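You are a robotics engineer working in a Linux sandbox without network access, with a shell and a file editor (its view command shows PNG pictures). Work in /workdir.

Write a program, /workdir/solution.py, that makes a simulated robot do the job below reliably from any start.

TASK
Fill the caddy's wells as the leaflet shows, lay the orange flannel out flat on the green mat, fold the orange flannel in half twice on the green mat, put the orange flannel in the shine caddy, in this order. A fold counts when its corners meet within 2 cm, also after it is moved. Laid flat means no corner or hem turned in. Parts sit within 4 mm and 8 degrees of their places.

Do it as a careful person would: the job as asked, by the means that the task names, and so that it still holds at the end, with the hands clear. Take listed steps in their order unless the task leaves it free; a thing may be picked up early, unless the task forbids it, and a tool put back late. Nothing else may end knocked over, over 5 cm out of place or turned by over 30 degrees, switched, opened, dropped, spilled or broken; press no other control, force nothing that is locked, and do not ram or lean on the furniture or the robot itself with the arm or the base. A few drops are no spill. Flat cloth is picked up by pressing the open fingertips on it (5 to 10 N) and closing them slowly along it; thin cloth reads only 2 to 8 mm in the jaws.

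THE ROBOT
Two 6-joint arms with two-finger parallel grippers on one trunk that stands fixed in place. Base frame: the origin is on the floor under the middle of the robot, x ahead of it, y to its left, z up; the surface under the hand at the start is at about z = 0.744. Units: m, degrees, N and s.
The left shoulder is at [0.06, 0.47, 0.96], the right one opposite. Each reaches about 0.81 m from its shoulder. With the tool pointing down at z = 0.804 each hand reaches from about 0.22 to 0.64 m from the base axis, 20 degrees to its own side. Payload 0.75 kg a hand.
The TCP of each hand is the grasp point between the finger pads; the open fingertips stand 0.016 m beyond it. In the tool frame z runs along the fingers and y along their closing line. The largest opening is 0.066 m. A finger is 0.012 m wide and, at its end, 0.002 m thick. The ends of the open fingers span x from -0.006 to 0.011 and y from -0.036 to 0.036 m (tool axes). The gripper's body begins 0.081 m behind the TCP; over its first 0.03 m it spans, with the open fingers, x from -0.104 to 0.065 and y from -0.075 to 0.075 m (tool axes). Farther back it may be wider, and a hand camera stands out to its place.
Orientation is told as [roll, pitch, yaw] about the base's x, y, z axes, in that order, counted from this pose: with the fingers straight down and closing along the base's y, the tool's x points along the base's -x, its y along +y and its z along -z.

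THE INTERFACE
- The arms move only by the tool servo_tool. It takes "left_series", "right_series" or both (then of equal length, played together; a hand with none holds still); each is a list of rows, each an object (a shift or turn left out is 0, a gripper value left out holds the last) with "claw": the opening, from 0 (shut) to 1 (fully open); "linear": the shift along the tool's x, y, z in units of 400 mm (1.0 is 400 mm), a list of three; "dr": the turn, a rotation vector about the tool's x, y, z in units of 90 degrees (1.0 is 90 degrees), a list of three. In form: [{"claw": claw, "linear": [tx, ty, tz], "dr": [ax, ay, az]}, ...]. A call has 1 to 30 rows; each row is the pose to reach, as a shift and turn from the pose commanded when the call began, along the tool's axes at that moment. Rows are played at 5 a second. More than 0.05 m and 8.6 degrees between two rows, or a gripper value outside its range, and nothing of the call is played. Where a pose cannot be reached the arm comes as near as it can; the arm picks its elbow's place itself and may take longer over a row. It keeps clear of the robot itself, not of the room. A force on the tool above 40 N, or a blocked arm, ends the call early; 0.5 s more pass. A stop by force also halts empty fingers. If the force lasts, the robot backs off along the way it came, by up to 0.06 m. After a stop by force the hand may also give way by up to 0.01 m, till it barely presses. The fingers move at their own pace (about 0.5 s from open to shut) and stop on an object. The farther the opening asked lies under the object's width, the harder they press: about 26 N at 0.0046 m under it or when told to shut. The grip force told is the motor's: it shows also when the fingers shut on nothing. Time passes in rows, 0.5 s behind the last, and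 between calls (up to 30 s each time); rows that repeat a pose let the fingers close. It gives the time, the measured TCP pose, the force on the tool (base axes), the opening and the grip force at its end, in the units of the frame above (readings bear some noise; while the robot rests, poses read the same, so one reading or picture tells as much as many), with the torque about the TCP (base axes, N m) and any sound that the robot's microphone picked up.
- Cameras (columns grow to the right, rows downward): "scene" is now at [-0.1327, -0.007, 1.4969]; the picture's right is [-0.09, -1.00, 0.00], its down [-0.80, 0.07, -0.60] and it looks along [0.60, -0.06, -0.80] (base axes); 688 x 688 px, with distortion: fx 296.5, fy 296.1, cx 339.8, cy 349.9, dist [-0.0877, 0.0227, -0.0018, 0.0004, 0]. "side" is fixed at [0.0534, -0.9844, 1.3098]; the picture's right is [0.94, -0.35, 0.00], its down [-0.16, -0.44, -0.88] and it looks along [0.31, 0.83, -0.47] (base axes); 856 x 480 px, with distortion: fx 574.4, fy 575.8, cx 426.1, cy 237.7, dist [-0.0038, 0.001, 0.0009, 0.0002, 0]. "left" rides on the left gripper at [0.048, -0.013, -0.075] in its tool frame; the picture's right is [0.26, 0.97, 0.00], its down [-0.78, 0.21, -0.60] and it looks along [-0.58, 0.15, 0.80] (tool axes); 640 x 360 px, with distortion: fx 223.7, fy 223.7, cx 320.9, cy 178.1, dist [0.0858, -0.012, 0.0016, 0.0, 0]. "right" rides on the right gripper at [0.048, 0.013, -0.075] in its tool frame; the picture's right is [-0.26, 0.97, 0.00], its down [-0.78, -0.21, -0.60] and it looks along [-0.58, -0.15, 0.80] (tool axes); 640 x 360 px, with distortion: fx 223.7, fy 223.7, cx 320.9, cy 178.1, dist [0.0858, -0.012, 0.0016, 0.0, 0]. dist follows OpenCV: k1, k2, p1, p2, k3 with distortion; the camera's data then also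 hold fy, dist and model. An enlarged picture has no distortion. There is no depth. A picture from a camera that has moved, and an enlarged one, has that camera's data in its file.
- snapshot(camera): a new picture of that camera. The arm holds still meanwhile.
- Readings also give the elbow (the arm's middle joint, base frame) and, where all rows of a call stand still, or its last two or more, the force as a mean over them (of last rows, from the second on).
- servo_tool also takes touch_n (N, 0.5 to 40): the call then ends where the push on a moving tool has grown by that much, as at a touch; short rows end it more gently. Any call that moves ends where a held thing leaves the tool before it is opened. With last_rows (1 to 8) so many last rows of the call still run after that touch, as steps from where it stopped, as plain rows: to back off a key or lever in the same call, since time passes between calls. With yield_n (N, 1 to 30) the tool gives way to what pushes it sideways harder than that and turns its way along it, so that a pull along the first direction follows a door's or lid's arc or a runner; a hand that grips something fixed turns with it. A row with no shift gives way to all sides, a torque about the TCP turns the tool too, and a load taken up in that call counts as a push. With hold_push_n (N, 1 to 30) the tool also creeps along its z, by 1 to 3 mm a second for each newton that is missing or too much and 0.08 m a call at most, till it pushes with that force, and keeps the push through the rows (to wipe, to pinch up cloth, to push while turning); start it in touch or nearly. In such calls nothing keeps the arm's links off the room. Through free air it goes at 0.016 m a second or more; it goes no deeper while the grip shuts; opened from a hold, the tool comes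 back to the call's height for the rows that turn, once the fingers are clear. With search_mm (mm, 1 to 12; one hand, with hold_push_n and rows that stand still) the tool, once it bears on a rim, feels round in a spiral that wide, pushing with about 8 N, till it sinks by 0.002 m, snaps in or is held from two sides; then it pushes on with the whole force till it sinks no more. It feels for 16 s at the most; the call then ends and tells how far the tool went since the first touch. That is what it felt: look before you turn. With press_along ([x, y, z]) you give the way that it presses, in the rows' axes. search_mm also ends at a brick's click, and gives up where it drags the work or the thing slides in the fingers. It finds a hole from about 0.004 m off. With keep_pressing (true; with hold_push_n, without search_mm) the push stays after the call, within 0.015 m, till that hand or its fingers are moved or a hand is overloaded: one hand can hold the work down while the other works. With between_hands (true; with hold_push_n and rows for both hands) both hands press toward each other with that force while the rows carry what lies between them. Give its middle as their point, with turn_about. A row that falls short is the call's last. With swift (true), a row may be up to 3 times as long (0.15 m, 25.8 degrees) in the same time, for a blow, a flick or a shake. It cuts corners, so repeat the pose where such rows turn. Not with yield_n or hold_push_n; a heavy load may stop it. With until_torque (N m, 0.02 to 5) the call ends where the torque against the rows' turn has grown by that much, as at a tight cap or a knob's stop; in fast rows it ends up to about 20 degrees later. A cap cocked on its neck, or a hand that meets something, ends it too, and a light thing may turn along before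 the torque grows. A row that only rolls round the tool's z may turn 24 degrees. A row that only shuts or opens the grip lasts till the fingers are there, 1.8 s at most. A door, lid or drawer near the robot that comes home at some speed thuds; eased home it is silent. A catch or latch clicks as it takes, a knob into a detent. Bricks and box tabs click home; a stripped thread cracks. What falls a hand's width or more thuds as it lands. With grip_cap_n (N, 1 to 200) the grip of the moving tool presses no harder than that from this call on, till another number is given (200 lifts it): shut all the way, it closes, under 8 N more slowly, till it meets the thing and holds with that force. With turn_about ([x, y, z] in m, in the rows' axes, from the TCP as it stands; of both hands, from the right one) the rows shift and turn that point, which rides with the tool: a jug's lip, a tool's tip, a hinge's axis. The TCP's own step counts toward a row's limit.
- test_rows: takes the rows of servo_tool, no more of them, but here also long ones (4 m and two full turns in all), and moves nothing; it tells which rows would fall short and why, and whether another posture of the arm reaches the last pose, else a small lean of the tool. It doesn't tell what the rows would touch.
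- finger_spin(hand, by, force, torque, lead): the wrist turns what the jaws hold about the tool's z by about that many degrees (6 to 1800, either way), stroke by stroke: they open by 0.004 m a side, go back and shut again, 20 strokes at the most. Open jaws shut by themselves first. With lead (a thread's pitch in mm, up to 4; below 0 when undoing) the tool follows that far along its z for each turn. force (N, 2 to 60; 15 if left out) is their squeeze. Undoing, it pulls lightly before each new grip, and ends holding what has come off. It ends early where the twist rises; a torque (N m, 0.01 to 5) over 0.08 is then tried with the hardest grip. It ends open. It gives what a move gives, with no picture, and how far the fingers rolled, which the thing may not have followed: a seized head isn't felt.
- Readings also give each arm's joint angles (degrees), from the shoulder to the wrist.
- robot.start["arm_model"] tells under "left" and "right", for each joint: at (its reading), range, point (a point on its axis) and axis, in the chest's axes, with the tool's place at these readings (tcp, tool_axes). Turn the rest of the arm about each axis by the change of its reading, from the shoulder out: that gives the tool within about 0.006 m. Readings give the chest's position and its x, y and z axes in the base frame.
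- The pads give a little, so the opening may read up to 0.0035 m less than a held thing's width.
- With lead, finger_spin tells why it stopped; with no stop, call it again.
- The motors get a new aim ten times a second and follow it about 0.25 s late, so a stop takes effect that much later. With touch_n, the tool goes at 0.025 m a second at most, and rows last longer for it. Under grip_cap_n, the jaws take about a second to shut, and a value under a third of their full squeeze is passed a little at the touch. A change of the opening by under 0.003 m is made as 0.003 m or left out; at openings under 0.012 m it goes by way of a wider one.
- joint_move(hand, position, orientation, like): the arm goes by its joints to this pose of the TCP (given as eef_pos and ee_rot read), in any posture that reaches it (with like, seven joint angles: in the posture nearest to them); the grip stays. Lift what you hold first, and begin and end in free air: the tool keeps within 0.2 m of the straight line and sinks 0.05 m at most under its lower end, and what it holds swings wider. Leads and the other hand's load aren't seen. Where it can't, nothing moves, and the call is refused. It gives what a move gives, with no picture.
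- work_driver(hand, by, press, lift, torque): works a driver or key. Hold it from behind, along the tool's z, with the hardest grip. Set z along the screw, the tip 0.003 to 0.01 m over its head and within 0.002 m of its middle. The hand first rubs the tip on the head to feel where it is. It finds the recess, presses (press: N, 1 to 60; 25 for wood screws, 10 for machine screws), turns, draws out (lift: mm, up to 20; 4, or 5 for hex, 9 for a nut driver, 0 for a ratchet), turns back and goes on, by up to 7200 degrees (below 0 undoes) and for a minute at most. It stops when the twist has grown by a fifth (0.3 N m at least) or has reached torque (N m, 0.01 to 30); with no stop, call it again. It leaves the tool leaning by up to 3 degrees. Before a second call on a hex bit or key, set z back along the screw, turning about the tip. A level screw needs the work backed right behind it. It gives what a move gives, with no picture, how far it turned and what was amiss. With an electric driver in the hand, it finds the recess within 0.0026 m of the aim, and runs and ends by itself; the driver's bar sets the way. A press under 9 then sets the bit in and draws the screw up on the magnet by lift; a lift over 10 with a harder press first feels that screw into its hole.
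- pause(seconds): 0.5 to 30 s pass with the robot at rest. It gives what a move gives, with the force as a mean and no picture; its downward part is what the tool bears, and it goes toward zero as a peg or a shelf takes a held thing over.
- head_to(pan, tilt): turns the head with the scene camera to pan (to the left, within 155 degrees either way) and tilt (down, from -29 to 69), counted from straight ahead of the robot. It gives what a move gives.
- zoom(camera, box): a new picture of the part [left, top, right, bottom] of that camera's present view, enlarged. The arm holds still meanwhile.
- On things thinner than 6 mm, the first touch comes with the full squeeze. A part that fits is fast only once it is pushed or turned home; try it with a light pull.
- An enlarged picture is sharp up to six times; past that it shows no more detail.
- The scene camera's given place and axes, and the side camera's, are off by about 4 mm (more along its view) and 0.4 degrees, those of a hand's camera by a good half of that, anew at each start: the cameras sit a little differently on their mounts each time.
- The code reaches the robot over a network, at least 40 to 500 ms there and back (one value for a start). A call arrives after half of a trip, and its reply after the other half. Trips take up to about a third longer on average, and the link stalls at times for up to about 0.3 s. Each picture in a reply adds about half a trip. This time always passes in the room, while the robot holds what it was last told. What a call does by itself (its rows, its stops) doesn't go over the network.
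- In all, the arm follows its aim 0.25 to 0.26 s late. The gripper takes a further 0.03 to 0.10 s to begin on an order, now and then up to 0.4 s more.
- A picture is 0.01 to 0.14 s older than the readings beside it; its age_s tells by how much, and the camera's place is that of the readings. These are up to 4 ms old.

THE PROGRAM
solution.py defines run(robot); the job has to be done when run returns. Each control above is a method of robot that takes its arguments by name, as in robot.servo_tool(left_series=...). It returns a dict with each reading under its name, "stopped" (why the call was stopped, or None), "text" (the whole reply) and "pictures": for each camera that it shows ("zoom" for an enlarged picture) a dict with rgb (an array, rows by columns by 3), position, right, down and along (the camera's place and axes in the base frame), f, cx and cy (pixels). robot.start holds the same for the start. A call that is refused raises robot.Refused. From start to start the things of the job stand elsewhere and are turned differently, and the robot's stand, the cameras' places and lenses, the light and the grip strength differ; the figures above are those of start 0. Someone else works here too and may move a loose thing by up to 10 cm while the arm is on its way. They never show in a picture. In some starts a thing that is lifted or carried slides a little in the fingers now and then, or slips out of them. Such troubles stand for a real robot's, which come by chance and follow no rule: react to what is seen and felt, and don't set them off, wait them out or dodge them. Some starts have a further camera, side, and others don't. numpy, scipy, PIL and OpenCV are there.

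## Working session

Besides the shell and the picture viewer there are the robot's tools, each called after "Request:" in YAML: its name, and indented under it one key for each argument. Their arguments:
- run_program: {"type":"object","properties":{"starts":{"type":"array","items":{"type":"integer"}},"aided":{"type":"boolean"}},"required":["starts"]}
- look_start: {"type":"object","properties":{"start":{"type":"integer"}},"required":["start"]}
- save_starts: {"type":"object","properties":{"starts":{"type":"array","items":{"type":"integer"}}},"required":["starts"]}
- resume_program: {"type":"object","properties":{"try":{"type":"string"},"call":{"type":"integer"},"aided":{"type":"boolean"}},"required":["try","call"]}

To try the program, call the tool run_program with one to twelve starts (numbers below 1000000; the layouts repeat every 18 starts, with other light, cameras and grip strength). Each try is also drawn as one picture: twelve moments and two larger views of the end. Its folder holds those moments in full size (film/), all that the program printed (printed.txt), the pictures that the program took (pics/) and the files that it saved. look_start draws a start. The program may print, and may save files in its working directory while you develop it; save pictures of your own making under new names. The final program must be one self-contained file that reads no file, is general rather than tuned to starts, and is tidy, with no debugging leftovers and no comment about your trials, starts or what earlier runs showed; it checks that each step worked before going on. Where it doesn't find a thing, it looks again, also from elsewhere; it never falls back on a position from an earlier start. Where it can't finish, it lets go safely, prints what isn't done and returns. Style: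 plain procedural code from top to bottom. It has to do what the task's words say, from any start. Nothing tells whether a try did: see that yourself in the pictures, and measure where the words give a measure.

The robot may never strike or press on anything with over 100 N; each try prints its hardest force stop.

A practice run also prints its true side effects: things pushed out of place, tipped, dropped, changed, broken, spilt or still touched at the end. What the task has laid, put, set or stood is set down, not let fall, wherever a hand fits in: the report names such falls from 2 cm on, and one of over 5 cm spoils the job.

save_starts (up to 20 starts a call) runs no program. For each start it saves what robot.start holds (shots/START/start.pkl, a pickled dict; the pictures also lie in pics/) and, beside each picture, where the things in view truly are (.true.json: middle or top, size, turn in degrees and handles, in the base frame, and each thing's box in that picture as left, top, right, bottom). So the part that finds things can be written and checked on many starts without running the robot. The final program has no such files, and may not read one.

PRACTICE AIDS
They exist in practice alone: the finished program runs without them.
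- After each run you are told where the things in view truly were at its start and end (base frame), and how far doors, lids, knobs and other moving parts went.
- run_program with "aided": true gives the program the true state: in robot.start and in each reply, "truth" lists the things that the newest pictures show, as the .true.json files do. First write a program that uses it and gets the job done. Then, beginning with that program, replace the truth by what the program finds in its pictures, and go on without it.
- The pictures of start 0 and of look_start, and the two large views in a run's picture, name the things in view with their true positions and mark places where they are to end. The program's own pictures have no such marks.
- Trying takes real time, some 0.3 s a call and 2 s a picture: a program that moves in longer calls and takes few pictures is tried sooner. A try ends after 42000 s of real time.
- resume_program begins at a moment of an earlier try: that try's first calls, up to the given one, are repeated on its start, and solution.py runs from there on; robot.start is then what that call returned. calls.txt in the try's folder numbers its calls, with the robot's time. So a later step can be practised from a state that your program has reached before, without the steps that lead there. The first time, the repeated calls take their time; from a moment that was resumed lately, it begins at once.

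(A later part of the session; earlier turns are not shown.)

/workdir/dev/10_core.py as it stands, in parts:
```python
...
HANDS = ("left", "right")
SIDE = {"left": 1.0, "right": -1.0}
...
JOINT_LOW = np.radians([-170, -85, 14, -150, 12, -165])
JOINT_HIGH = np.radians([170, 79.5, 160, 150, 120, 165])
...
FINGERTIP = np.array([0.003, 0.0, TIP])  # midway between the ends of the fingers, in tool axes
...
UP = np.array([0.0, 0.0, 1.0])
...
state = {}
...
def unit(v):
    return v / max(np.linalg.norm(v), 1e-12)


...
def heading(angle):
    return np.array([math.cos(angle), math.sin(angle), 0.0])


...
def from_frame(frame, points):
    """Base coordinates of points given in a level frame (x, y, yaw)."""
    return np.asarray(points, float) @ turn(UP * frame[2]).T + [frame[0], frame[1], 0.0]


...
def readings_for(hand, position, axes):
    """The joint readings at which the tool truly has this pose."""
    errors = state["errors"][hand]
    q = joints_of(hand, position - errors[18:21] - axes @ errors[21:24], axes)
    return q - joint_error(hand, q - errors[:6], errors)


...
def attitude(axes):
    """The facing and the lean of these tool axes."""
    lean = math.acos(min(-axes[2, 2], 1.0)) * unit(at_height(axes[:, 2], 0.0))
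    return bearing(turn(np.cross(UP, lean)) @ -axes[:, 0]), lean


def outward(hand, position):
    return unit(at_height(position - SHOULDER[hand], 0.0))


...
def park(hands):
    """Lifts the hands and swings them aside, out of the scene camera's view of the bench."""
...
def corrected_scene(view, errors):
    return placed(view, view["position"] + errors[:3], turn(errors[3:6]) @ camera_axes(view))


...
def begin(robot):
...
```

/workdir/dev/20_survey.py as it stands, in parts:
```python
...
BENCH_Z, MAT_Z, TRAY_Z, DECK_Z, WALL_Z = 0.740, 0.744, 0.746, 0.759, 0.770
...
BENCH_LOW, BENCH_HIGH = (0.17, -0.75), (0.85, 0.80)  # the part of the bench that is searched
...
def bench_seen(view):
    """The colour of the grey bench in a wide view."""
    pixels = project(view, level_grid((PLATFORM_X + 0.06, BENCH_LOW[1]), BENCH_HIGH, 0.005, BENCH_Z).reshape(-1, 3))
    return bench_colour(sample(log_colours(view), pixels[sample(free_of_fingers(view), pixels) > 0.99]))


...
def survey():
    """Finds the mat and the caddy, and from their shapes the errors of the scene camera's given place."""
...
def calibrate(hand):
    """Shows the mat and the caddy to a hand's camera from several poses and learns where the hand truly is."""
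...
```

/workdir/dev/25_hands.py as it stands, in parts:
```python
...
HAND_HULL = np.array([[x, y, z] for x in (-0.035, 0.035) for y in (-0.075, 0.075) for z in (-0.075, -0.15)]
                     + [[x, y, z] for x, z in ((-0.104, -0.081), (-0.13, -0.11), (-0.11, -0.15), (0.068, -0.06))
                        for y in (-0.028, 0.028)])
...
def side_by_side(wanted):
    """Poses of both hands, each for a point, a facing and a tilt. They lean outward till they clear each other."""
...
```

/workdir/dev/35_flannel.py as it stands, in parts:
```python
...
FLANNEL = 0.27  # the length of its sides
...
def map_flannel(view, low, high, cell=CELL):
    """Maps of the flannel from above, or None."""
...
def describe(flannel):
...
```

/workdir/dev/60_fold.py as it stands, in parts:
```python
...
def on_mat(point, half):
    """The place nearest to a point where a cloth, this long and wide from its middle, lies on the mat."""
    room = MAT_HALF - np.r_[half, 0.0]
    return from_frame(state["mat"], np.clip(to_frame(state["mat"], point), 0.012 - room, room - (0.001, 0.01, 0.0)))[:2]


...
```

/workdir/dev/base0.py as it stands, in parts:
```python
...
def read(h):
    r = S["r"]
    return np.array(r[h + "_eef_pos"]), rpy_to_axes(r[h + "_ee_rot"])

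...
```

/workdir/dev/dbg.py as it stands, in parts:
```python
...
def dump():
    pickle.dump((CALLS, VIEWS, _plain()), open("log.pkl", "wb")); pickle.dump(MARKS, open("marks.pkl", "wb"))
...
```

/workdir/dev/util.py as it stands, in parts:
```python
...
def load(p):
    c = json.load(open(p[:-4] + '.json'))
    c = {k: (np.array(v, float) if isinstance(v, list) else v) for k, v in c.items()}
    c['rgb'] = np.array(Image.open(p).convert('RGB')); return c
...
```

View /workdir/pics/m.png

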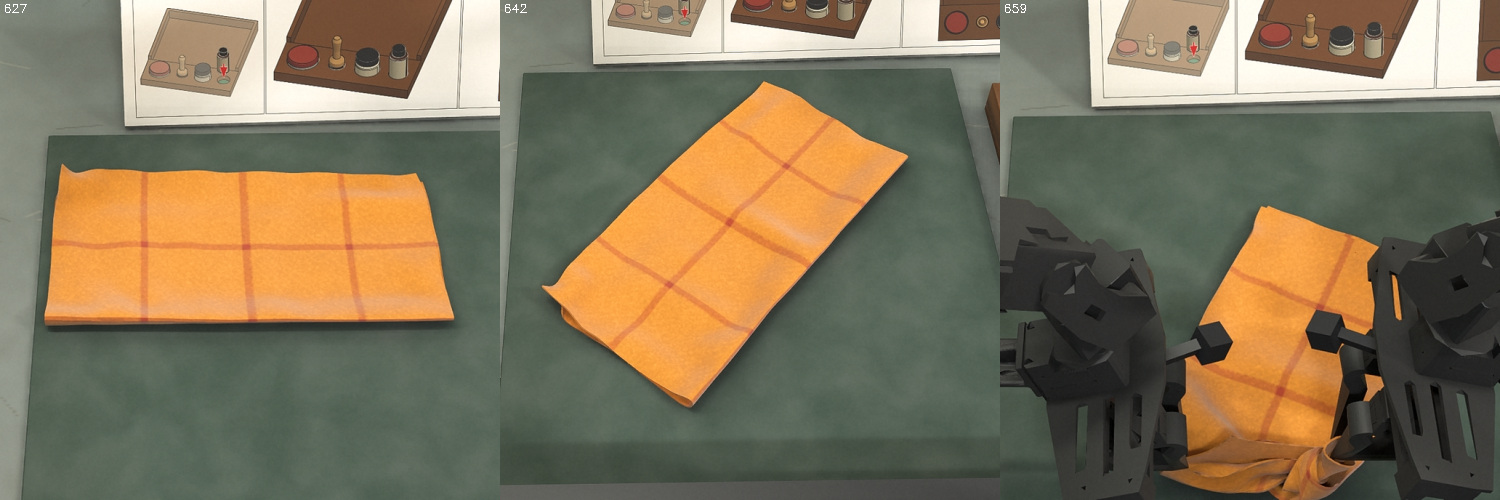

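```bash
cd /workdir && sed -n 95,338p dev/10_core.py
```

```text
def arm_shape(hand, q):
    """Elbow, wrist, wrist hinge axis and tool axes for six joint angles."""
    out = heading(q[0])
    across = np.array([-out[1], out[0], 0.0])
    elbow = SHOULDER[hand] + UPPER_ARM * (math.sin(q[1]) * out + math.cos(q[1]) * UP)
    forearm = math.sin(q[1] + q[2]) * out + math.cos(q[1] + q[2]) * UP
    hinge = math.cos(q[3]) * across + math.sin(q[3]) * np.cross(forearm, across)
    z = math.cos(q[4]) * forearm + math.sin(q[4]) * np.cross(hinge, forearm)
    y = math.cos(q[5]) * hinge + math.sin(q[5]) * np.cross(z, hinge)
    return elbow, elbow + FOREARM * forearm, hinge, np.array([np.cross(y, z), y, z]).T


def pose_of(hand, q):
    _, wrist, _, axes = arm_shape(hand, q)
    return wrist + WRIST_TO_TCP * axes[:, 2], axes


def gravity_load(hand, q):
    """The pull of the arm's weight on each joint, as a lever length."""
    elbow, wrist, hinge, axes = arm_shape(hand, q)
    tcp = wrist + WRIST_TO_TCP * axes[:, 2]
    out, shoulder = heading(q[0]), SHOULDER[hand]
    hand_moment = np.cross(tcp - wrist - 0.04 * axes[:, 0], -UP)
    return np.array([0.0, (elbow + tcp - 2 * shoulder) @ out, (0.7 * wrist + 0.3 * tcp - elbow) @ out,
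                     hand_moment @ unit(wrist - elbow), hand_moment @ hinge, hand_moment @ axes[:, 2]])


def joint_error(hand, q, errors):
    """How far the joints truly stand beyond their readings."""
    load = gravity_load(hand, q)
    return errors[:6] + errors[6:12] * load + errors[12:18] * np.tanh(load / 0.01)


def true_pose(hand, q, errors):
    position, axes = pose_of(hand, q + joint_error(hand, q, errors))
    return position + errors[18:21] + axes @ errors[21:24], axes


def readings_for(hand, position, axes):
    """The joint readings at which the tool truly has this pose."""
    errors = state["errors"][hand]
    q = joints_of(hand, position - errors[18:21] - axes @ errors[21:24], axes)
    return q - joint_error(hand, q - errors[:6], errors)


def within_reach(hand, position, axes):
    q = readings_for(hand, position, axes)
    return bool(np.all(q > JOINT_LOW) and np.all(q < JOINT_HIGH))


def tool_axes(facing, lean=np.zeros(3)):
    """Fingers down with the camera looking along a bearing, then the tips swung toward lean (rad)."""
    return turn(np.cross(lean, UP)) @ turn(UP * facing) @ FINGERS_DOWN


def attitude(axes):
    """The facing and the lean of these tool axes."""
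    lean = math.acos(min(-axes[2, 2], 1.0)) * unit(at_height(axes[:, 2], 0.0))
    return bearing(turn(np.cross(UP, lean)) @ -axes[:, 0]), lean


def outward(hand, position):
    return unit(at_height(position - SHOULDER[hand], 0.0))


# ---------------------------------------------------------------- moving

def command(name, **arguments):
    reply = getattr(state["robot"], name)(**arguments)
    if "left_eef_pos" in reply:
        state["readings"] = reply
    return reply


def read_pose(hand):
    readings = state["readings"]
    axes = Rotation.from_euler("xyz", readings[hand + "_ee_rot"], degrees=True).as_matrix() @ FINGERS_DOWN
    return np.array(readings[hand + "_eef_pos"]), axes


def read_joints(hand):
    return joints_of(hand, *read_pose(hand))


def hand_pose(hand):
    """Where the tool truly is."""
    return true_pose(hand, read_joints(hand), state["errors"][hand])


def opening(hand):
    return state["readings"][hand + "_grip_width"]


def give(hand, q):
    """How far each joint gives way for each newton that pushes the fingertips up."""
    heights = [(position + axes @ FINGERTIP)[2]
               for position, axes in (pose_of(hand, q + step) for step in 1e-5 * np.eye(7, 6))]
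    return (np.array(heights[:6]) - heights[6]) / 1e-5 / JOINT_STIFFNESS


def motor_aim(hand, q, going):
    """The pose to command so that the soft joints, going this way, come to rest at readings q."""
    aim = q - JOINT_SOFTNESS * gravity_load(hand, q) + JOINT_FRICTION * going + state["trim"][hand]
    return pose_of(hand, aim - state["push"][hand] * give(hand, q) if state["push"][hand] else aim)


def play(aims, claws=None, **options):
    """Plays lists of commanded poses, for one hand or both, in one call."""
    series = {}
    for hand, poses in aims.items():
        origin, frame = state["aim"][hand]
        rows = [{"linear": (frame.T @ (position - origin) / 0.4).tolist(),
                 "dr": (frame.T @ turn_between(frame, axes) / (math.pi / 2)).tolist()} for position, axes in poses]
        for row, claw in zip(rows, (claws or {}).get(hand, [])):
            row["claw"] = float(np.clip(claw, 0.0, 1.0))
        series[hand + "_series"] = rows
    reply = command("servo_tool", **series, **options)
    short = re.search(r"hand out of reach.*?row (\d+)", reply["text"])
    for hand, poses in aims.items():
        state["aim"][hand] = poses[int(short[1]) - 1 if short else -1]
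        if reply["stopped"]:
            take_stock(hand)
        elif short:
            state["goal"][hand] = hand_pose(hand)
            state["astray"].add(hand)
    return dict(reply, stopped=reply["stopped"] or short)


def take_stock(hand):
    """Takes the pose that the readings tell as the goal, after a call that ended at a place of its own."""
    state["goal"][hand] = hand_pose(hand)
    state["going"][hand], state["push"][hand] = np.zeros(6), 0.0
    state["aim"][hand] = motor_aim(hand, read_joints(hand), 0.0)
    state["astray"].add(hand)


def blend(hand, start, end, share, swing):
    """A pose between two others: on the straight line, or swinging round the shoulder.

    The wrist rolls the way that its range allows, which is not always the shorter one."""
    first, last = start[0] - SHOULDER[hand], end[0] - SHOULDER[hand]
    angle = wrapped(bearing(last) - bearing(first))
    (facing, lean), (end_facing, end_lean) = attitude(start[1]), attitude(end[1])
    roll = wrapped(end_facing - bearing(last)) - wrapped(facing - bearing(first))
    swung, whole = turn(UP * angle * share * swing), turn(-UP * angle * swing)
    return (SHOULDER[hand] + swung @ (first + share * (whole @ last - first)),
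            tool_axes(facing + share * (angle + roll), swung @ (lean + share * (whole @ end_lean - lean))))


def follow(paths, step=0.03, swing=False, jaws=None, widths=None, **options):
    """Takes the hands together through lists of true poses, at most step metres a row.

    With jaws, their opening changes evenly to that width on the way; widths gives an opening for each row."""
    aims = {hand: [] for hand in paths}
    for leg in range(len(next(iter(paths.values())))):
        ends = {hand: (state["goal"][hand], path[leg]) for hand, path in paths.items()}
        count = 1
        for hand, (start, end) in ends.items():
            middle = blend(hand, start, end, 0.5, swing)
            for a, b in ((start, middle), (middle, end)):
                count = max(count, math.ceil(2 * np.linalg.norm(b[0] - a[0]) / step - 1e-6),
                            math.ceil(2 * np.linalg.norm(turn_between(a[1], b[1])) / 0.11))
        for hand, (start, end) in ends.items():
            last = readings_for(hand, *start)
            for row in range(1, count + 1):
                q = readings_for(hand, *blend(hand, start, end, row / count, swing))
                state["going"][hand] = np.clip(state["going"][hand] + (q - last) / 0.002, -1, 1)
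                aims[hand].append(motor_aim(hand, q, state["going"][hand]))
                last = q
            state["goal"][hand] = end
    aims = short_rows(aims)
    rows = len(next(iter(aims.values())))
    claws = {} if jaws is None else {hand: claw_ramp(hand, jaws, rows) for hand in aims}
    if widths is not None:
        claws = {hand: np.r_[widths, [widths[-1]] * rows][:rows] / FULL_OPENING for hand in aims}
    for first in range(0, rows, 30):
        reply = play({hand: poses[first:first + 30] for hand, poses in aims.items()},
                     {hand: ramp[first:first + 30] for hand, ramp in claws.items()}, **options)
        if reply["stopped"]:
            break
    return reply


def claw_ramp(hand, width, rows):
    return np.linspace(opening(hand), width, rows + 1)[1:] / FULL_OPENING


def short_rows(aims):
    """Splits the rows that would be too long to be played."""
    split = {hand: [] for hand in aims}
    for row in range(len(next(iter(aims.values())))):
        ends = {hand: (poses[row - 1] if row else state["aim"][hand], poses[row]) for hand, poses in aims.items()}
        count = math.ceil(max(max(np.linalg.norm(b[0] - a[0]) / 0.049, np.linalg.norm(turn_between(a[1], b[1])) / 0.147,
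                                  1.0) for a, b in ends.values()))
        for hand, (start, end) in ends.items():
            split[hand] += [blend(hand, start, end, (k + 1) / count, False) for k in range(count)]
    return split


def move(hand, position, axes=None, **options):
    return follow({hand: [(position, state["goal"][hand][1] if axes is None else axes)]}, **options)


def settle(hands, tolerance=0.001, tries=4):
    """Nudges the joints until the hands rest at their goals, within a tolerance or one for each axis."""
    for _ in range(tries):
        aims = {}
        for hand in hands:
            if np.linalg.norm((hand_pose(hand)[0] - state["goal"][hand][0]) / tolerance) > 1:
                wanted = readings_for(hand, *state["goal"][hand])
                miss = wanted - read_joints(hand)
                miss[np.abs(miss) < 0.0006] = 0.0
                reverse = miss * state["going"][hand] < 0
                state["trim"][hand] = np.clip(state["trim"][hand] + np.where(reverse, 0.5, 1.0) * miss, -0.04, 0.04)
                state["going"][hand] = np.where(miss != 0, np.sign(miss) * np.where(reverse, 0.7, 1.0),
                                                state["going"][hand])
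                aims[hand] = [motor_aim(hand, wanted, state["going"][hand])]
        if not aims:
            break
        play(short_rows(aims))


def set_jaws(widths, rows=1, **options):
    """Opens or closes the jaws of some hands to the given widths, over so many rows."""
    claws = {hand: claw_ramp(hand, width, rows) for hand, width in widths.items()}
    return play({hand: [state["aim"][hand]] * rows for hand in widths}, claws, **options)


def reset_aim(hand):
    """Commands the present goal outright, so that the commanded pose is known again. Only in free air."""
    state["trim"][hand] = np.zeros(6)
    position, axes = motor_aim(hand, readings_for(hand, *state["goal"][hand]), state["going"][hand])
    angles = Rotation.from_matrix(axes @ FINGERS_DOWN).as_euler("xyz", degrees=True)
    try:
        command("joint_move", hand=hand, position=position.tolist(), orientation=angles.tolist(),
                like=state["readings"][hand + "_joint angles"])
        state["aim"][hand] = (position, axes)
        state["astray"].discard(hand)
    except state["robot"].Refused:
        take_stock(hand)
```

```bash
cd /workdir && cat > dev/t143.py <<'EOF'
import sys,glob,re
d=sys.argv[1]
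pics=sorted(int(re.findall(r'(\d+)_zoom',f)[0]) for f in glob.glob(f'runs/{d}/pics/*_zoom.png'))
calls=[l.split() for l in open(f'runs/{d}/calls.txt')]
z=[i for i,c in enumerate(calls) if c[-1]=='zoom']
print(len(pics),len(z))
for p in map(int,sys.argv[2:]):
    i=z[pics.index(p)]; j=z[pics.index(p)+1] if pics.index(p)+1<len(z) else len(calls)-1
    print(p,'call',calls[i][0],' '.join('%s%.1f'%('' if calls[k][-1]=='servo_tool' else calls[k][-1][:2],float(calls[k][1])-float(calls[k-1][1])) for k in range(i+1,j+1)))
EOF
python3 dev/t143.py 122_start48 627 989 1319 1543 2079 2370 2385 2767 3094 3568; grep -h "STOPPED\|SHORT" runs/121_*/log.txt | cut -d' ' -f3- | cut -c1-110 | sed 's/[0-9.]\+/N/g' | sort | uniq -c | sort -rn | head -12; grep -h "look turn_strip" runs/121_*/log.txt | grep CLOTH | head -3
```

```text
248 248
627 call 583 4.4 1.6 1.5 0.8 1.1 0.8 0.9 1.5 6.3 1.6 1.6 6.8 2.8 sn0.2 zo0.3
989 call 944 4.5 1.1 1.5 1.0 1.0 0.8 0.9 1.5 6.7 1.5 1.6 6.8 2.8 sn0.2 zo0.2
     24 STOPPED servo_tool stopped in row N (right hand): the held thing left the tool; the commanded pose is now the 
      3 STOPPED servo_tool stopped in row N (left hand): the held thing left the tool; the commanded pose is now the m
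      1 STOPPED servo_tool stopped in row N (right hand): the held thing left the tool; the commanded pose is now the
      1 STOPPED servo_tool stopped in row N (right hand): it sank and bears again, or is held from two sides; the comm
      1 STOPPED servo_tool stopped in row N (left hand): the held thing left the tool; the commanded pose is now the 
537 t925 CLOTH look turn_strip A 0.530 S [139. 281. 138. 276.] G [8. 7. 2. 1.] N 92 [  7.   2.   6.   4.   4.   5. 138.] 0.51 [[0.302, 0.029, 0.755], [0.567, 0.031, 0.747], [0.576, 0.035, 0.745], [0.304, 0.025, 0.745]] top 0.758 sides [0.011  0.2651 0.01   0.2722]
1075 t2009 CLOTH look turn_strip A 0.514 S [141. 263. 132. 288.] G [4. 4. 9. 9.] N 97 [  7.   5.   3.   1.   1.   3. 132.] 0.49 [[0.574, 0.011, 0.745], [0.569, 0.021, 0.754], [0.317, 0.026, 0.765], [0.314, 0.025, 0.754]] top 0.765 sides [0.2605 0.0144 0.2523 0.0114]
530 t864 CLOTH look turn_strip A 0.535 S [138. 280. 140. 281.] G [1. 5. 8. 2.] N 91 [  6.   6.   3.   6.   6.   6. 140.] 0.51 [[0.332, 0.028, 0.752], [0.603, 0.025, 0.756], [0.603, 0.027, 0.745], [0.33, 0.027, 0.751]] top 0.756 sides [0.0024 0.271  0.0112 0.2731]Traceback (most recent call last):
  File "/workdir/dev/t143.py", line 8, in <module>
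    i=z[pics.index(p)]; j=z[pics.index(p)+1] if pics.index(p)+1<len(z) else len(calls)-1
        ~~~~~~~~~~^^^
ValueError: 1319 is not in list
```

```bash
cd /workdir && cat > dev/t144.py <<'EOF'
import glob,pickle,re,numpy as np
for d in sorted(glob.glob('runs/1[12][0-9]_start*')):
    try: L=open(d+'/log.txt').read().splitlines()
    except: continue
    out=[]
    for l in L:
        if 'CLOTH look turn_strip' in l:
            c=np.array(eval(re.search(r'\[\[.*?\]\]',l)[0]))
            s=np.linalg.norm(c-np.roll(c,1,0),axis=1); k=s.argmax(); v=c[k]-c[k-1]+c[(k+1)%4]-c[k-2]
            a=(np.degrees(np.arctan2(v[1],v[0]))+90)%180-90
            out.append('%.0f'%a)
    if out: print(d[5:],' '.join(out),end='; ')
EOF
python3 dev/t144.py; echo; python3 - <<'EOF'
import pickle,numpy as np,re
for d in ('121_start46','121_start37'):
    C,V,S=pickle.load(open(f'/workdir/runs/{d}/log.pkl','rb'))
    n=[k for k,v in V if v.get('tag')=='look turn_strip'][0]
    for k in range(n-9,n-2):
        name,a,r=C[k]; print(d,k,name,len(a.get('left_series',[])),'%.1f'%(r['clock']-C[k-1][2]['clock']),r['left_eef_pos'],r['right_eef_pos'],r['left_wrist_force'],r['right_wrist_force'],r['stopped'])
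EOF
```

```text
119_start1 0 -5; 119_start12 1 -1; 119_start16 1 0; 119_start20 2 0; 119_start26 -3 -0; 119_start3 2 -10; 119_start35 -3 -3; 119_start5 0 -3; 119_start7 -1 0; 119_start9 -4 -0; 121_start36 1 -2; 121_start37 -0; 121_start38 2; 121_start39 -3; 121_start40 -0 -3 -3 -1 -3; 121_start41 -0; 121_start42 -6; 121_start44 -1; 121_start45 -0 -9 -1 -7; 121_start46 -3; 121_start47 -2; 
121_start46 629 servo_tool 4 1.5 [0.4431, 0.003, 0.7605] [0.4534, -0.2058, 0.7627] [-5.2, 5.6, 4.6] [-6.3, -4.3, 7.8] None
121_start46 630 servo_tool 30 6.8 [0.3672, -0.033, 0.7596] [0.5621, -0.0486, 0.7638] [-8.3, 14.3, 3.8] [13.4, 9.5, -0.4] None
121_start46 631 servo_tool 1 0.8 [0.3671, -0.0344, 0.7597] [0.5609, -0.0404, 0.7639] [-8.1, 15.5, 3.8] [11.4, 8.5, -2.1] None
121_start46 632 servo_tool 4 1.4 [0.367, -0.038, 0.7606] [0.5613, -0.0376, 0.7659] [6.6, -11.0, -3.1] [-4.6, -5.2, 1.5] None
121_start46 633 servo_tool 5 1.7 [0.367, -0.0384, 0.8231] [0.563, -0.0353, 0.8245] [0.5, -1.0, -4.7] [1.1, -0.5, -4.7] None
121_start46 634 servo_tool 30 6.7 [0.3754, 0.2869, 1.016] [0.4078, -0.3657, 1.0162] [8.5, -4.6, 1.9] [8.4, 2.5, 2.2] None
121_start46 635 servo_tool 11 2.8 [0.2842, 0.6199, 1.058] [0.2864, -0.6311, 1.0588] [6.4, 2.7, 2.3] [5.4, -2.8, 2.2] None
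121_start37 521 servo_tool 4 1.5 [0.4641, -0.0058, 0.7613] [0.4553, -0.2207, 0.7611] [-1.5, 0.5, 7.2] [-6.3, -5.5, 6.7] None
121_start37 522 servo_tool 30 6.8 [0.3679, -0.0305, 0.7623] [0.5604, -0.051, 0.7599] [-4.2, 9.3, 6.6] [14.1, 10.6, -0.2] None
121_start37 523 servo_tool 1 0.9 [0.368, -0.0335, 0.7622] [0.5595, -0.0438, 0.7595] [-6.7, 12.9, 7.5] [11.7, 8.4, 0.5] None
121_start37 524 servo_tool 4 1.5 [0.3672, -0.0351, 0.7625] [0.5582, -0.0406, 0.7603] [0.4, 0.3, 0.7] [-9.9, -7.6, 1.0] None
121_start37 525 servo_tool 5 1.9 [0.3652, -0.0371, 0.8209] [0.5602, -0.0399, 0.8198] [3.1, -5.8, -4.8] [2.1, 1.0, -3.9] None
121_start37 526 servo_tool 30 6.7 [0.373, 0.297, 1.0202] [0.4075, -0.3623, 1.0167] [6.8, -4.3, 1.4] [8.6, 3.4, 1.7] None
121_start37 527 servo_tool 11 3.0 [0.279, 0.6236, 1.0638] [0.2847, -0.6199, 1.0594] [5.7, 3.8, 3.3] [6.1, -3.7, 3.4] None
```

Request:
save_starts:
  starts: [48,49,50,51,52,53,54,55,56,57,58,59]

```text
shots/48: start.pkl, pics/000_scene.true.json, pics/000_right.true.json, pics/000_left.true.json, pics/000_side.true.json
shots/49: start.pkl, pics/000_scene.true.json, pics/000_right.true.json, pics/000_left.true.json, pics/000_side.true.json
shots/50: start.pkl, pics/000_scene.true.json, pics/000_right.true.json, pics/000_left.true.json, pics/000_side.true.json
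shots/51: start.pkl, pics/000_scene.true.json, pics/000_right.true.json, pics/000_left.true.json, pics/000_side.true.json
shots/52: start.pkl, pics/000_scene.true.json, pics/000_right.true.json, pics/000_left.true.json, pics/000_side.true.json
shots/53: start.pkl, pics/000_scene.true.json, pics/000_right.true.json, pics/000_left.true.json, pics/000_side.true.json
shots/54: start.pkl, pics/000_scene.true.json, pics/000_right.true.json, pics/000_left.true.json, pics/000_side.true.json
shots/55: start.pkl, pics/000_scene.true.json, pics/000_right.true.json, pics/000_left.true.json, pics/000_side.true.json
shots/56: start.pkl, pics/000_scene.true.json, pics/000_right.true.json, pics/000_left.true.json, pics/000_side.true.json
shots/57: start.pkl, pics/000_scene.true.json, pics/000_right.true.json, pics/000_left.true.json, pics/000_side.true.json
shots/58: start.pkl, pics/000_scene.true.json, pics/000_right.true.json, pics/000_left.true.json, pics/000_side.true.json
shots/59: start.pkl, pics/000_scene.true.json, pics/000_right.true.json, pics/000_left.true.json, pics/000_side.true.json
```

```bash
cd /workdir && ls runs/122_start48/pics | grep png | sort -n | head -24 | tr '\n' ' '; cat runs/122_start48/pics/$(ls runs/122_start48/pics | grep left.json | sort -n | head -2 | tail -1); echo; cat dev/build.sh dev/cache.py dev/resume.py dev/t116.py; sed -n 325,356p dev/20_survey.py
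```

```text
000_left.png 000_right.png 000_scene.png 000_side.png 005_scene.png 006_zoom.png 007_zoom.png 011_left.png 013_left.png 015_left.png 018_left.png 020_left.png 022_left.png 025_left.png 027_left.png 034_right.png 036_right.png 039_right.png 041_right.png 044_right.png 046_right.png 048_right.png 051_right.png 054_scene.png {"position": [0.3667, 0.2103, 0.9928], "right": [-0.0933, 0.9956, 0.0051], "down": [0.7988, 0.0717, 0.5973], "along": [0.5942, 0.0597, -0.8021], "f": 223.7, "cx": 320.9, "cy": 178.1, "fy": 223.7, "dist": [0.0858, -0.012, 0.0016, 0.0, 0], "model": "radial", "age_s": 0.109}
#!/bin/bash
# build.sh exp.py -> dev build with logging; build.sh -> final
cd /workdir
if [ -n "$1" ]; then cat dev/[1-8][0-9]_*.py dev/dbg.py "$@" > solution.py; else cat dev/[1-9][0-9]_*.py > solution.py; fi
python3 -m py_compile solution.py && wc -l solution.py; date
python3 dev/names.py
import glob, pickle, base64, zlib, sys
out = {}
for f in sorted(glob.glob('/workdir/runs/*/marks.pkl')):
    m = pickle.load(open(f, 'rb')).get('calibrated')
    if m and (len(sys.argv) < 2 or f.split('/')[-2].split('start')[-1] in sys.argv[1:]):
        s = m[1]
        out[tuple(round(float(v), 3) for v in s['mount']['left'][0]) + tuple(round(float(v), 2) for v in (s['lens']['f'], s['lens']['cx']))] = {k: s[k] for k in ('errors', 'mat', 'caddy', 'scene errors')}
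open('/workdir/dev/_cache.py', 'w').write('\nCACHE = %r\n' % base64.b64encode(zlib.compress(pickle.dumps(out))))
print(len(out), list(out)[:3])
# resume.py run mark [run mark ...] -> dev/_state.py
import sys, pickle, base64, zlib
ms = []
for run, mark in zip(sys.argv[1::2], sys.argv[2::2]):
    m = pickle.load(open(run + '/marks.pkl', 'rb'))[mark]; ms.append(m)
    print(run, 'call', m[0], 'clock', m[1]['readings']['clock'])
open('/workdir/dev/_state.py', 'w').write('\nSAVED = %r\n' % base64.b64encode(zlib.compress(pickle.dumps(ms))))
# collects packets and strips with truth -> dev/packets.pkl
exec(open('dev/t113.py').read())
OLD={'look ironed fold':'crimp_strip','look drawn fold':'turn_strip','look turned fold':'turn_packet','look crimped fold':'crimp_packet'}
data=[]
for run in sorted(glob.glob('runs/1[1-9][0-9]_start*')):
    if int(run[5:8]) in [*range(113,119),120] or not os.path.exists(run+'/log.pkl'): continue
    calls,views,st=light(run)
    for a,(o,vs) in enumerate(attempts(views)):
        for v in vs:
            tag=OLD.get(v['tag'],v['tag'][5:] if v['tag'].startswith('look') else v['tag'])
            data.append(dict(run=run[5:].replace('_start','/'),attempt=a,tag=tag,view=v,c=corners(v,st,o),st={k:st[k] for k in ('mat','caddy','bench','lens')}))
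pickle.dump(data,open('dev/packets.pkl','wb'))
from collections import Counter
print(Counter(e['tag'] for e in data))
def fit_arm(views):
    """The errors of an arm's readings, from its camera's views of the mat, the caddy and its own fingertips."""
    guess = np.zeros(30)
    for reach in (34, 22, 12, 7, 4, 3):
        marks = []
        for view in views:
            seen = corrected_hand(view, guess * ERROR_SPREAD)
            free = free_of_fingers(seen)
            mat, caddy = mat_edges(seen, state["mat"], reach, free), caddy_edges(seen, state["caddy"], reach, free,
                                                                                 range(4) if reach < 8 else ())
            marks.append((view, (np.r_[from_frame(state["mat"], mat[0]), from_frame(state["caddy"], caddy[0])],
                                 np.r_[mat[1], caddy[1]], np.r_[mat[2], caddy[2]]), tip_edges(seen, min(reach, 9))))

        def misses(x):
            rows = [2 * x]
            for view, bench, tips in marks:
                seen = corrected_hand(view, x * ERROR_SPREAD)
                rows += [edge_misses(seen, *bench), edge_misses(in_tool_frame(seen), *tips)]
            return np.concatenate(rows)

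        fit = least_squares(misses, guess, loss="soft_l1" if reach > 20 else "cauchy", f_scale=max(1.5, reach / 5),
                            ftol=1e-4, max_nfev=25)
        guess = fit.x
    return guess * ERROR_SPREAD, fit.fun[30:]


def calibrate(hand):
    """Shows the mat and the caddy to a hand's camera from several poses and learns where the hand truly is."""
    views = []
    for attempt in range(3):
        for number, (x, y, z, facing, lean) in enumerate(LOOKOUTS[hand]):
            position, axes = lookout(hand, x, y, z + 0.02 * attempt, facing + 7 * attempt, lean)
```

```bash
cd /workdir
cat > dev/lib.py <<'EOF'
import glob,re,json,pickle,sys,os
exec(''.join(open(f).read() for f in sorted(glob.glob('/workdir/dev/[1-8][0-9]_*.py'))))
def log(*a): pass
def load_view(f):
    v=json.load(open(f[:-4]+'.json')); v={k:(np.array(x) if isinstance(x,list) else x) for k,x in v.items()}
    v['rgb']=cv2.imread(f)[...,::-1].copy(); return v
def pics_of(d,kind='*'):
    return sorted(glob.glob(f'/workdir/runs/{d}/pics/*_{kind}.png'),key=lambda f:int(f.split('/')[-1].split('_')[0]))
def number(f): return int(f.split('/')[-1].split('_')[0])
def load_state(d):
    state.clear(); state.update(pickle.load(open(f'/workdir/runs/{d}/state.pkl','rb'))); state['leeway']=0.0
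def flannel_at(d,n):
    wide=corrected_scene(load_view(f'/workdir/runs/{d}/pics/{n-1:03d}_scene.png'),state['scene errors']); state['bench']=bench_seen(wide)
    rough=map_flannel(wide,BENCH_LOW,BENCH_HIGH,0.003); p=rough['grid'][rough['mask']]
    return describe(map_flannel(corrected_scene(load_view(f'/workdir/runs/{d}/pics/{n:03d}_zoom.png'),state['scene errors']),p.min(0)-.025,p.max(0)+.025))
EOF
cat > dev/replay.py <<'EOF'
exec(open('/workdir/dev/lib.py').read())
for d in sys.argv[1:]:
    class R: start=pickle.load(open('/workdir/shots/%s/start.pkl'%d.split('start')[1],'rb'))
    state.clear(); begin(R); P=[f for f in pics_of(d) if number(f)>0]
    def command(name,**a):
        if name in('snapshot','zoom'): return {'pictures':{'zoom' if name=='zoom' else a['camera']:load_view(P.pop(0))}}
        return dict(text='',stopped=None)
    park(HANDS); survey()
    for h in HANDS: calibrate(h); park([h])
    s={k:v for k,v in state.items() if k!='robot'}; s['readings']={k:v for k,v in s['readings'].items() if k not in('pictures','text','truth')}
    s['lens']={k:v for k,v in s['lens'].items() if k!='colours'}
    pickle.dump(s,open(f'/workdir/runs/{d}/state.pkl','wb'))
    print(d,np.round(s['mat'],3),np.degrees(s['errors']['left'][:6]).round(1),np.degrees(s['errors']['right'][:6]).round(1))
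EOF
(python3 dev/replay.py 122_start{48,49,50,51,52,53} &  python3 dev/replay.py 122_start{54,55,56,57,58,59}; wait)
```

```text
Traceback (most recent call last):
  File "<string>", line 331, in reset_aim
  File "<string>", line 165, in command
AttributeError: type object 'R' has no attribute 'joint_move'

During handling of the above exception, another exception occurred:

Traceback (most recent call last):
  File "/workdir/dev/replay.py", line 4, in <module>
    state.clear(); begin(R); P=[f for f in pics_of(d) if number(f)>0]
                   ~~~~~^^^
  File "<string>", line 455, in begin
  File "<string>", line 335, in reset_aim
AttributeError: type object 'R' has no attribute 'Refused'
Traceback (most recent call last):
  File "<string>", line 331, in reset_aim
  File "<string>", line 165, in command
AttributeError: type object 'R' has no attribute 'joint_move'

During handling of the above exception, another exception occurred:

Traceback (most recent call last):
  File "/workdir/dev/replay.py", line 4, in <module>
    state.clear(); begin(R); P=[f for f in pics_of(d) if number(f)>0]
                   ~~~~~^^^
  File "<string>", line 455, in begin
  File "<string>", line 335, in reset_aim
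AttributeError: type object 'R' has no attribute 'Refused'
```

```bash
cd /workdir && sed -i 's/state.clear(); begin(R); P=/state.clear(); P=/; s/    park(HANDS); survey()/    begin(R); park(HANDS); survey()/' dev/replay.py && export OMP_NUM_THREADS=1 OPENBLAS_NUM_THREADS=1; time (python3 dev/replay.py 122_start{48,49,50,51,52,53} &  python3 dev/replay.py 122_start{54,55,56,57,58,59}; wait)
```

```text
122_start54 [ 0.386 -0.128  0.004] [ 1.1 -0.9  0.2 -2.7  0.3 -1.3] [ 0.7 -0.2 -0.3 -0.9 -1.3  0.7]
122_start55 [ 0.49  -0.14  -0.008] [-0.3 -0.4  0.4 -0.4 -3.  -3.1] [-0.9 -0.2  0.3  1.1 -1.7 -2.5]
122_start56 [ 0.438 -0.128  0.005] [-1.3 -0.7  0.1  5.1  1.1 -1.2] [-0.1 -0.4 -0.3  1.7  0.3 -5.2]
122_start57 [ 0.445 -0.079  0.002] [ 1.2 -0.4 -0.1 -3.5  0.4  0.4] [ 0.1 -0.4  0.1  0.  -1.2  2.3]
122_start58 [ 0.493 -0.128 -0.   ] [-1.4 -0.1 -0.   3.2 -2.7  1.7] [ 0.1 -0.1  0.1 -0.5 -0.5  0.8]
122_start59 [ 0.447  0.06  -0.01 ] [-1.1 -0.7  0.5  2.   1.7 -1.8] [ 0.6 -0.3  0.8 -3.9 -1.5 -5.6]
122_start48 [ 0.388 -0.084  0.003] [ 1.4 -0.4  0.  -3.3  0.2  3.6] [ 0.9  0.4  0.3 -1.7 -0.4  4.4]
122_start49 [ 0.44  -0.084 -0.005] [-0.5 -0.1  0.6  0.5 -1.5  3. ] [ 1.5  0.1 -0.1 -5.3 -1.6  0.9]
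122_start50 [ 0.337  0.064 -0.001] [-0.1 -0.6  0.9 -0.5  1.8 -1.2] [ 0.4 -0.7  0.  -0.9 -0.2  2.7]
122_start51 [ 0.448  0.018 -0.   ] [ 0.6  0.9 -0.3 -1.5 -0.3 -2.7] [-0.4 -0.  -0.1  1.8 -0.3 -0.5]
122_start52 [ 0.492  0.018 -0.002] [ 0.4  1.5 -1.2 -1.   1.5  1.6] [-0.3 -0.3  0.4  1.  -0.6 -0.5]
122_start53 [ 0.496 -0.133  0.001] [ 0.4 -0.3 -0.1 -1.1  0.5 -0.8] [-0.3 -1.   0.2  1.  -1.4 -3. ]
real	0m30.638s
user	0m59.195s
sys	0m0.428s
```

```bash
cd /workdir && cat > dev/t145.py <<'EOF'
exec(open('/workdir/dev/lib.py').read())
np.set_printoptions(precision=3,suppress=True,linewidth=200)
for d,n in (('122_start48',627),('122_start48',989)):
    load_state(d); flannel=flannel_at(d,n)
    end = np.r_[on_mat([0.425, 0.0, 0.0], (FLANNEL / 2, FLANNEL / 4)), state["mat"][2] + math.pi / 2 + 0.06]
    print(flannel['frame'],end)
    for frame in np.linspace(flannel["frame"], end, 9):
        P=side_by_side({hand: (from_frame(frame, [-0.01, 0.1 * SIDE[hand], MAT_Z + 0.004]), frame[2], 8 * outward(hand, np.r_[frame[:2], 0.0])) for hand in HANDS})
        hulls = [P[hand][0] + HAND_HULL @ P[hand][1].T for hand in HANDS]
        ways = np.array([unit(heading(angle) + slope * UP) for angle in np.arange(0, 6.3, 0.1) for slope in (-0.4, -0.2, 0, 0.2, 0.4)]).T
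        print('%3.0f'%math.degrees(frame[2]),'gap %.3f'%((hulls[0] @ ways).min(0) - (hulls[1] @ ways).max(0)).max(),*[(P[h][0]+P[h][1]@FINGERTIP,np.degrees(attitude(P[h][1])[1][:2]).round(),np.degrees(readings_for(h,*P[h])).round().astype(int)) for h in HANDS][0],'|',*[(P[h][0]+P[h][1]@FINGERTIP,np.degrees(attitude(P[h][1])[1][:2]).round(),np.degrees(readings_for(h,*P[h])).round().astype(int)) for h in HANDS][1])
print(np.degrees(JOINT_LOW),np.degrees(JOINT_HIGH))
load_state('122_start48')
for n in (642,1004,1333,1558,2094,2385,2400,2782,3109,3583):
    try:
        f=flannel_at('122_start48',n); print(n,f['frame'][:2],'%.0f'%math.degrees(f['frame'][2]),f['sides'])
    except Exception as e: print(n,e)
EOF
python3 dev/t145.py; python3 dev/t143.py 122_start48 1543 2079 2370 2385 2767 3094 3568
```

```text
[ 0.46  -0.051  0.01 ] [ 0.425 -0.     1.634]
  1 gap 0.069 [0.449 0.049 0.748] [ 5. -6.] [-47  66  48   2  58 -49] | [ 0.451 -0.151  0.748] [6. 6.] [37 53 75  3 44 32]
 12 gap 0.068 [0.425 0.051 0.748] [ 5. -6.] [-49  62  56   2  53 -63] | [ 0.467 -0.145  0.748] [5. 6.] [37 55 69  4 47 20]
 24 gap 0.067 [0.402 0.049 0.748] [ 5. -6.] [-51  59  62   3  51 -77] | [ 0.483 -0.134  0.748] [5. 6.] [37 59 63  4 51  8]
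 35 gap 0.065 [0.381 0.044 0.748] [ 5. -6.] [-53  58  66   3  49 -91] | [ 0.497 -0.119  0.748] [5. 6.] [37 63 55  4 55 -3]
 47 gap 0.063 [0.363 0.035 0.748] [ 5. -6.] [ -55   57   67    4   48 -105] | [ 0.509 -0.101  0.748] [5. 6.] [ 38  67  45   4  59 -14]
 59 gap 0.058 [0.348 0.024 0.748] [ 5. -6.] [ -58   57   68    4   48 -119] | [ 0.518 -0.08   0.748] [5. 6.] [ 39  73  34   3  65 -24]
 70 gap 0.045 [0.336 0.011 0.748] [ 5. -6.] [ -59   57   66    4   48 -133] | [ 0.525 -0.056  0.748] [10. 10.] [ 40  73  35   4  58 -34]
 82 gap 0.028 [ 0.329 -0.002  0.748] [ 5. -6.] [ -61   59   64    5   50 -146] | [ 0.527 -0.03   0.748] [14. 14.] [ 42  72  37   4  50 -45]
 94 gap 0.011 [ 0.326 -0.016  0.748] [ 5. -6.] [ -62   61   60    5   52 -159] | [ 0.525 -0.004  0.748] [16. 18.] [ 44  74  35   3  47 -54]
[ 0.463 -0.055 -0.026] [ 0.425 -0.     1.634]
 -1 gap 0.067 [0.456 0.046 0.748] [ 5. -6.] [-47  68  45   2  59 -47] | [ 0.451 -0.154  0.748] [6. 6.] [37 52 76  3 44 34]
 10 gap 0.066 [0.43  0.049 0.748] [ 5. -6.] [-49  63  54   2  55 -61] | [ 0.467 -0.148  0.748] [5. 6.] [36 55 70  4 47 21]
 22 gap 0.065 [0.406 0.048 0.748] [ 5. -6.] [-51  60  60   3  51 -75] | [ 0.482 -0.137  0.748] [5. 6.] [36 58 64  4 50  9]
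 34 gap 0.064 [0.384 0.043 0.748] [ 5. -6.] [-53  58  65   3  49 -89] | [ 0.497 -0.123  0.748] [5. 6.] [37 62 56  4 54 -2]
 46 gap 0.062 [0.365 0.035 0.748] [ 5. -6.] [ -55   57   67    4   48 -104] | [ 0.509 -0.104  0.748] [5. 6.] [ 37  67  46   4  59 -13]
 58 gap 0.057 [0.349 0.024 0.748] [ 5. -6.] [ -57   57   67    4   48 -118] | [ 0.519 -0.082  0.748] [5. 6.] [ 39  73  35   3  65 -24]
 70 gap 0.045 [0.337 0.011 0.748] [ 5. -6.] [ -59   57   66    4   48 -132] | [ 0.525 -0.058  0.748] [10. 10.] [ 40  72  36   4  58 -34]
 82 gap 0.028 [ 0.329 -0.002  0.748] [ 5. -6.] [ -61   59   64    5   50 -146] | [ 0.527 -0.031  0.748] [14. 14.] [ 42  72  37   4  50 -44]
 94 gap 0.011 [ 0.326 -0.016  0.748] [ 5. -6.] [ -62   61   60    5   52 -159] | [ 0.525 -0.004  0.748] [16. 18.] [ 44  74  35   3  47 -54]
[-170.  -85.   14. -150.   12. -165.] [170.   79.5 160.  150.  120.  165. ]
642 [ 0.411 -0.068] -41 [0.136 0.277 0.137 0.272]
1004 [ 0.407 -0.07 ] -43 [0.135 0.272 0.14  0.274]
1333 [ 0.407 -0.069] -45 [0.138 0.278 0.137 0.271]
1558 [ 0.411 -0.069] -41 [0.139 0.281 0.141 0.269]
2094 [ 0.43  -0.035] -22 [0.127 0.27  0.135 0.271]
2385 [ 0.402 -0.072] 44 [0.276 0.141 0.269 0.134]
2400 [ 0.401 -0.071] -42 [0.135 0.275 0.14  0.271]
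2782 [ 0.427 -0.044] -23 [0.136 0.271 0.139 0.278]
3109 [ 0.424 -0.055] -32 [0.135 0.28  0.14  0.272]
3583 [ 0.402 -0.065] 44 [0.29  0.144 0.231 0.142]
248 248
1543 call 1498 4.5 1.1 1.5 0.9 0.8 0.9 0.9 1.4 6.0 1.4 1.7 6.7 2.9 sn0.1 zo0.3
2079 call 2034 4.4 1.1 1.4 0.9 0.9 0.9 0.9 1.4 5.8 1.4 1.7 6.7 2.9 sn0.1 zo0.3
2370 call 2325 4.5 1.0 1.5 0.9 0.8 0.9 0.8 1.5 6.7 1.5 1.7 6.7 2.9 sn0.1 zo0.3
2385 call 2340 4.6 1.1 1.5 0.9 0.8 0.9 0.8 1.5 5.6 1.5 1.7 6.7 2.9 sn0.1 zo0.3
2767 call 2722 4.5 1.0 1.5 1.1 1.0 0.9 0.9 1.4 6.6 1.4 1.7 6.7 2.9 sn0.1 zo0.3
3094 call 3049 4.5 1.0 1.5 0.9 0.9 0.8 0.9 1.5 6.5 1.5 1.7 6.7 2.9 sn0.1 zo0.3
3568 call 3523 4.5 1.0 1.5 1.0 0.9 0.9 0.8 1.5 6.0 1.5 1.7 6.7 2.9 sn0.2 zo0.3
```

```bash
cd /workdir && cat dev/t113.py dev/t125.py; python3 - <<'EOF'
import pickle
from collections import Counter
D=pickle.load(open('/workdir/dev/packets.pkl','rb'))
print(Counter((e['run'].split('/')[0],e['tag']) for e in D if e['tag'] in('crimp_packet','stow','turn_packet','stowed fold')))
print(Counter(e['tag'] for e in D)); e=[e for e in D if e['tag']=='stow'][-1]; print(e['view'].keys(), e['st']['lens'].keys())
EOF
ls -la dev/packets.pkl; ls runs/119_start1/pics | wc -l; ls runs/112_start1/pics | wc -l
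```

```text
# per attempt: corners by layer in the packet's frame (n2 toward the fold-2 hem, n1 toward the open side), relative to L1. t113.py tags runs...
exec(open('dev/load.py').read())
def log(*a): pass
def light(run):
    calls,views,st=pickle.load(open(run+'/log.pkl','rb'))
    fs=[f for f in sorted(glob.glob(run+'/pics/*.png'),key=lambda f:int(os.path.basename(f).split('_')[0])) if not os.path.basename(f).startswith('000')]
    fs=fs[len(fs)-len(views):]
    return calls,[dict({k:x for k,x in v.items() if isinstance(k,str) and k!='colours'},call=n,file=f) for (n,v),f in zip(views,fs)],st
def rgb(v): return dict(v,rgb=np.array(Image.open(v['file']).convert('RGB')))
def remap(v):
    T=v['truth']['orange flannel']; m=np.array(T['centre']); m[2]=CLOTH_Z
    return describe(map_flannel(rgb(v),m-.2,m+.2))
def attempts(views):
    """lists of (order of own corners L1..L4, views)"""
    out=[]; last=None
    for v in views:
        t=v.get('tag','')
        if t.startswith('look round'): last=v
        elif t:
            if last is not None and ('taut' in t or 'first_fold' in t):
                c0=np.array(last['truth']['orange flannel']['own_corners'])
                far=np.argsort(-c0[:,0]); A=far[:2][np.argsort(c0[far[:2],1])]; B=far[2:][np.argsort(c0[far[2:],1])]
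                out.append(([A[0],B[0],B[1],A[1]],[last])); last=None
            if out and last is None: out[-1][1].append(v)
    return out
def corners(v,st,o): return np.array(v['truth']['orange flannel']['own_corners'])[o]+np.r_[st['mat'][:2]-v['truth']['green mat']['top'][:2],0]
def mx(c,n=3): return 1000*max(np.linalg.norm((a-b)[:n]) for a in c for b in c)
if sys.argv[0].endswith('t113.py'):
  tags=sys.argv[1].split(',')
  for run in sys.argv[2:]:
    calls,views,st=light(run); state.update(st)
    for n,(o,vs) in enumerate(attempts(views)):
      for v in vs:
        if not any(v['tag'][5:].startswith(t) for t in tags): continue
        f=remap(v); c=corners(v,st,o)
        k=np.linalg.norm(f['box']-c.mean(0),axis=1).argmin(); b=f['box']
        n2=level(b[k]-b[(k+1)%4]); n1=np.cross(UP,n2); R=np.array([n2,n1,UP]).T
        rel=lambda p:'(%3.0f %3.0f %2.0f)'%tuple(1000*(p-c[0])@R)
        print('%3d.%d %-8s'%(num(run),n,v['tag'][5:13]),'z%.0f'%(1000*c[0,2]-744),*[rel(p) for p in c[1:]],'max %2.0f xy %2.0f'%(mx(c),mx(c,2)),'top',rel(top_corner(f,k,.007))[1:8],'box',rel(b[k])[1:8],'gap %.0f'%(1000*f['gaps'][k]))
exec(open('dev/t113.py').read())
data=pickle.load(open('dev/packets.pkl','rb'))
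A={}
for e in data:
    if e['run'][:3]>=sys.argv[1]: A.setdefault((e['run'],e['attempt']),{})[e['tag']]=e
for key,d in A.items():
    s='%-9s'%('%s.%d'%key)
    for t in ('crimp_strip','crimp_packet','stow'):
        if t in d:
            e=d[t]; state.update(e['st']); g=remap(e['view']); c=e['c'] if t!='crimp_strip' else e['c'][:2]; k=np.linalg.norm(g['box']-np.median(c,0),axis=1).argmin()
            s+=' | %3.0f xy %3.0f m %2.0f'%(mx(c),mx(c,2),1000*corner_spread(g,k))
            if t=='stow': s+=' dir %.0f miss %.0f gap %.0f'%(math.degrees(bearing(g['box'][k]-g['middle'])),1000*np.linalg.norm(np.median(stripe_misses(g,k,3),1)),1000*g['gaps'][k])
    print(s)
Counter({('121', 'crimp_packet'): 33, ('119', 'crimp_packet'): 21, ('119', 'turn_packet'): 19, ('121', 'turn_packet'): 19, ('112', 'turn_packet'): 12, ('112', 'crimp_packet'): 12, ('112', 'stow'): 12, ('119', 'stow'): 12, ('121', 'stow'): 12, ('110', 'crimp_packet'): 11, ('110', 'turn_packet'): 11, ('110', 'stow'): 11, ('111', 'turn_packet'): 5, ('111', 'crimp_packet'): 5, ('111', 'stow'): 5})
Counter({'taut': 137, 's laid': 123, 'laid': 102, 'crimp_packet': 82, 'crimp_strip': 71, 'round smooth': 70, 'first_fold': 70, 'lifted': 68, 'second_fold': 68, 'turn_strip': 67, 'turn_packet': 66, 'stow': 52, 'stroke_strip': 40, 'stroke_packet': 38, 'stroked fold': 34, 's first left': 12, 's first right': 12, 'patted': 11, 's ridge right': 9, 'crimp1': 5, 'crimp-1': 5, 's ridge left': 1})
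dict_keys(['position', 'right', 'down', 'along', 'f', 'cx', 'cy', 'age_s', 'truth', 'tag', 'call', 'file']) dict_keys(['position', 'right', 'down', 'along', 'f', 'cx', 'cy', 'fy', 'dist', 'model', 'age_s', 'shape'])
-rw-r--r-- 1 agent agent 3309115 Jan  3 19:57 dev/packets.pkl
348
170
```

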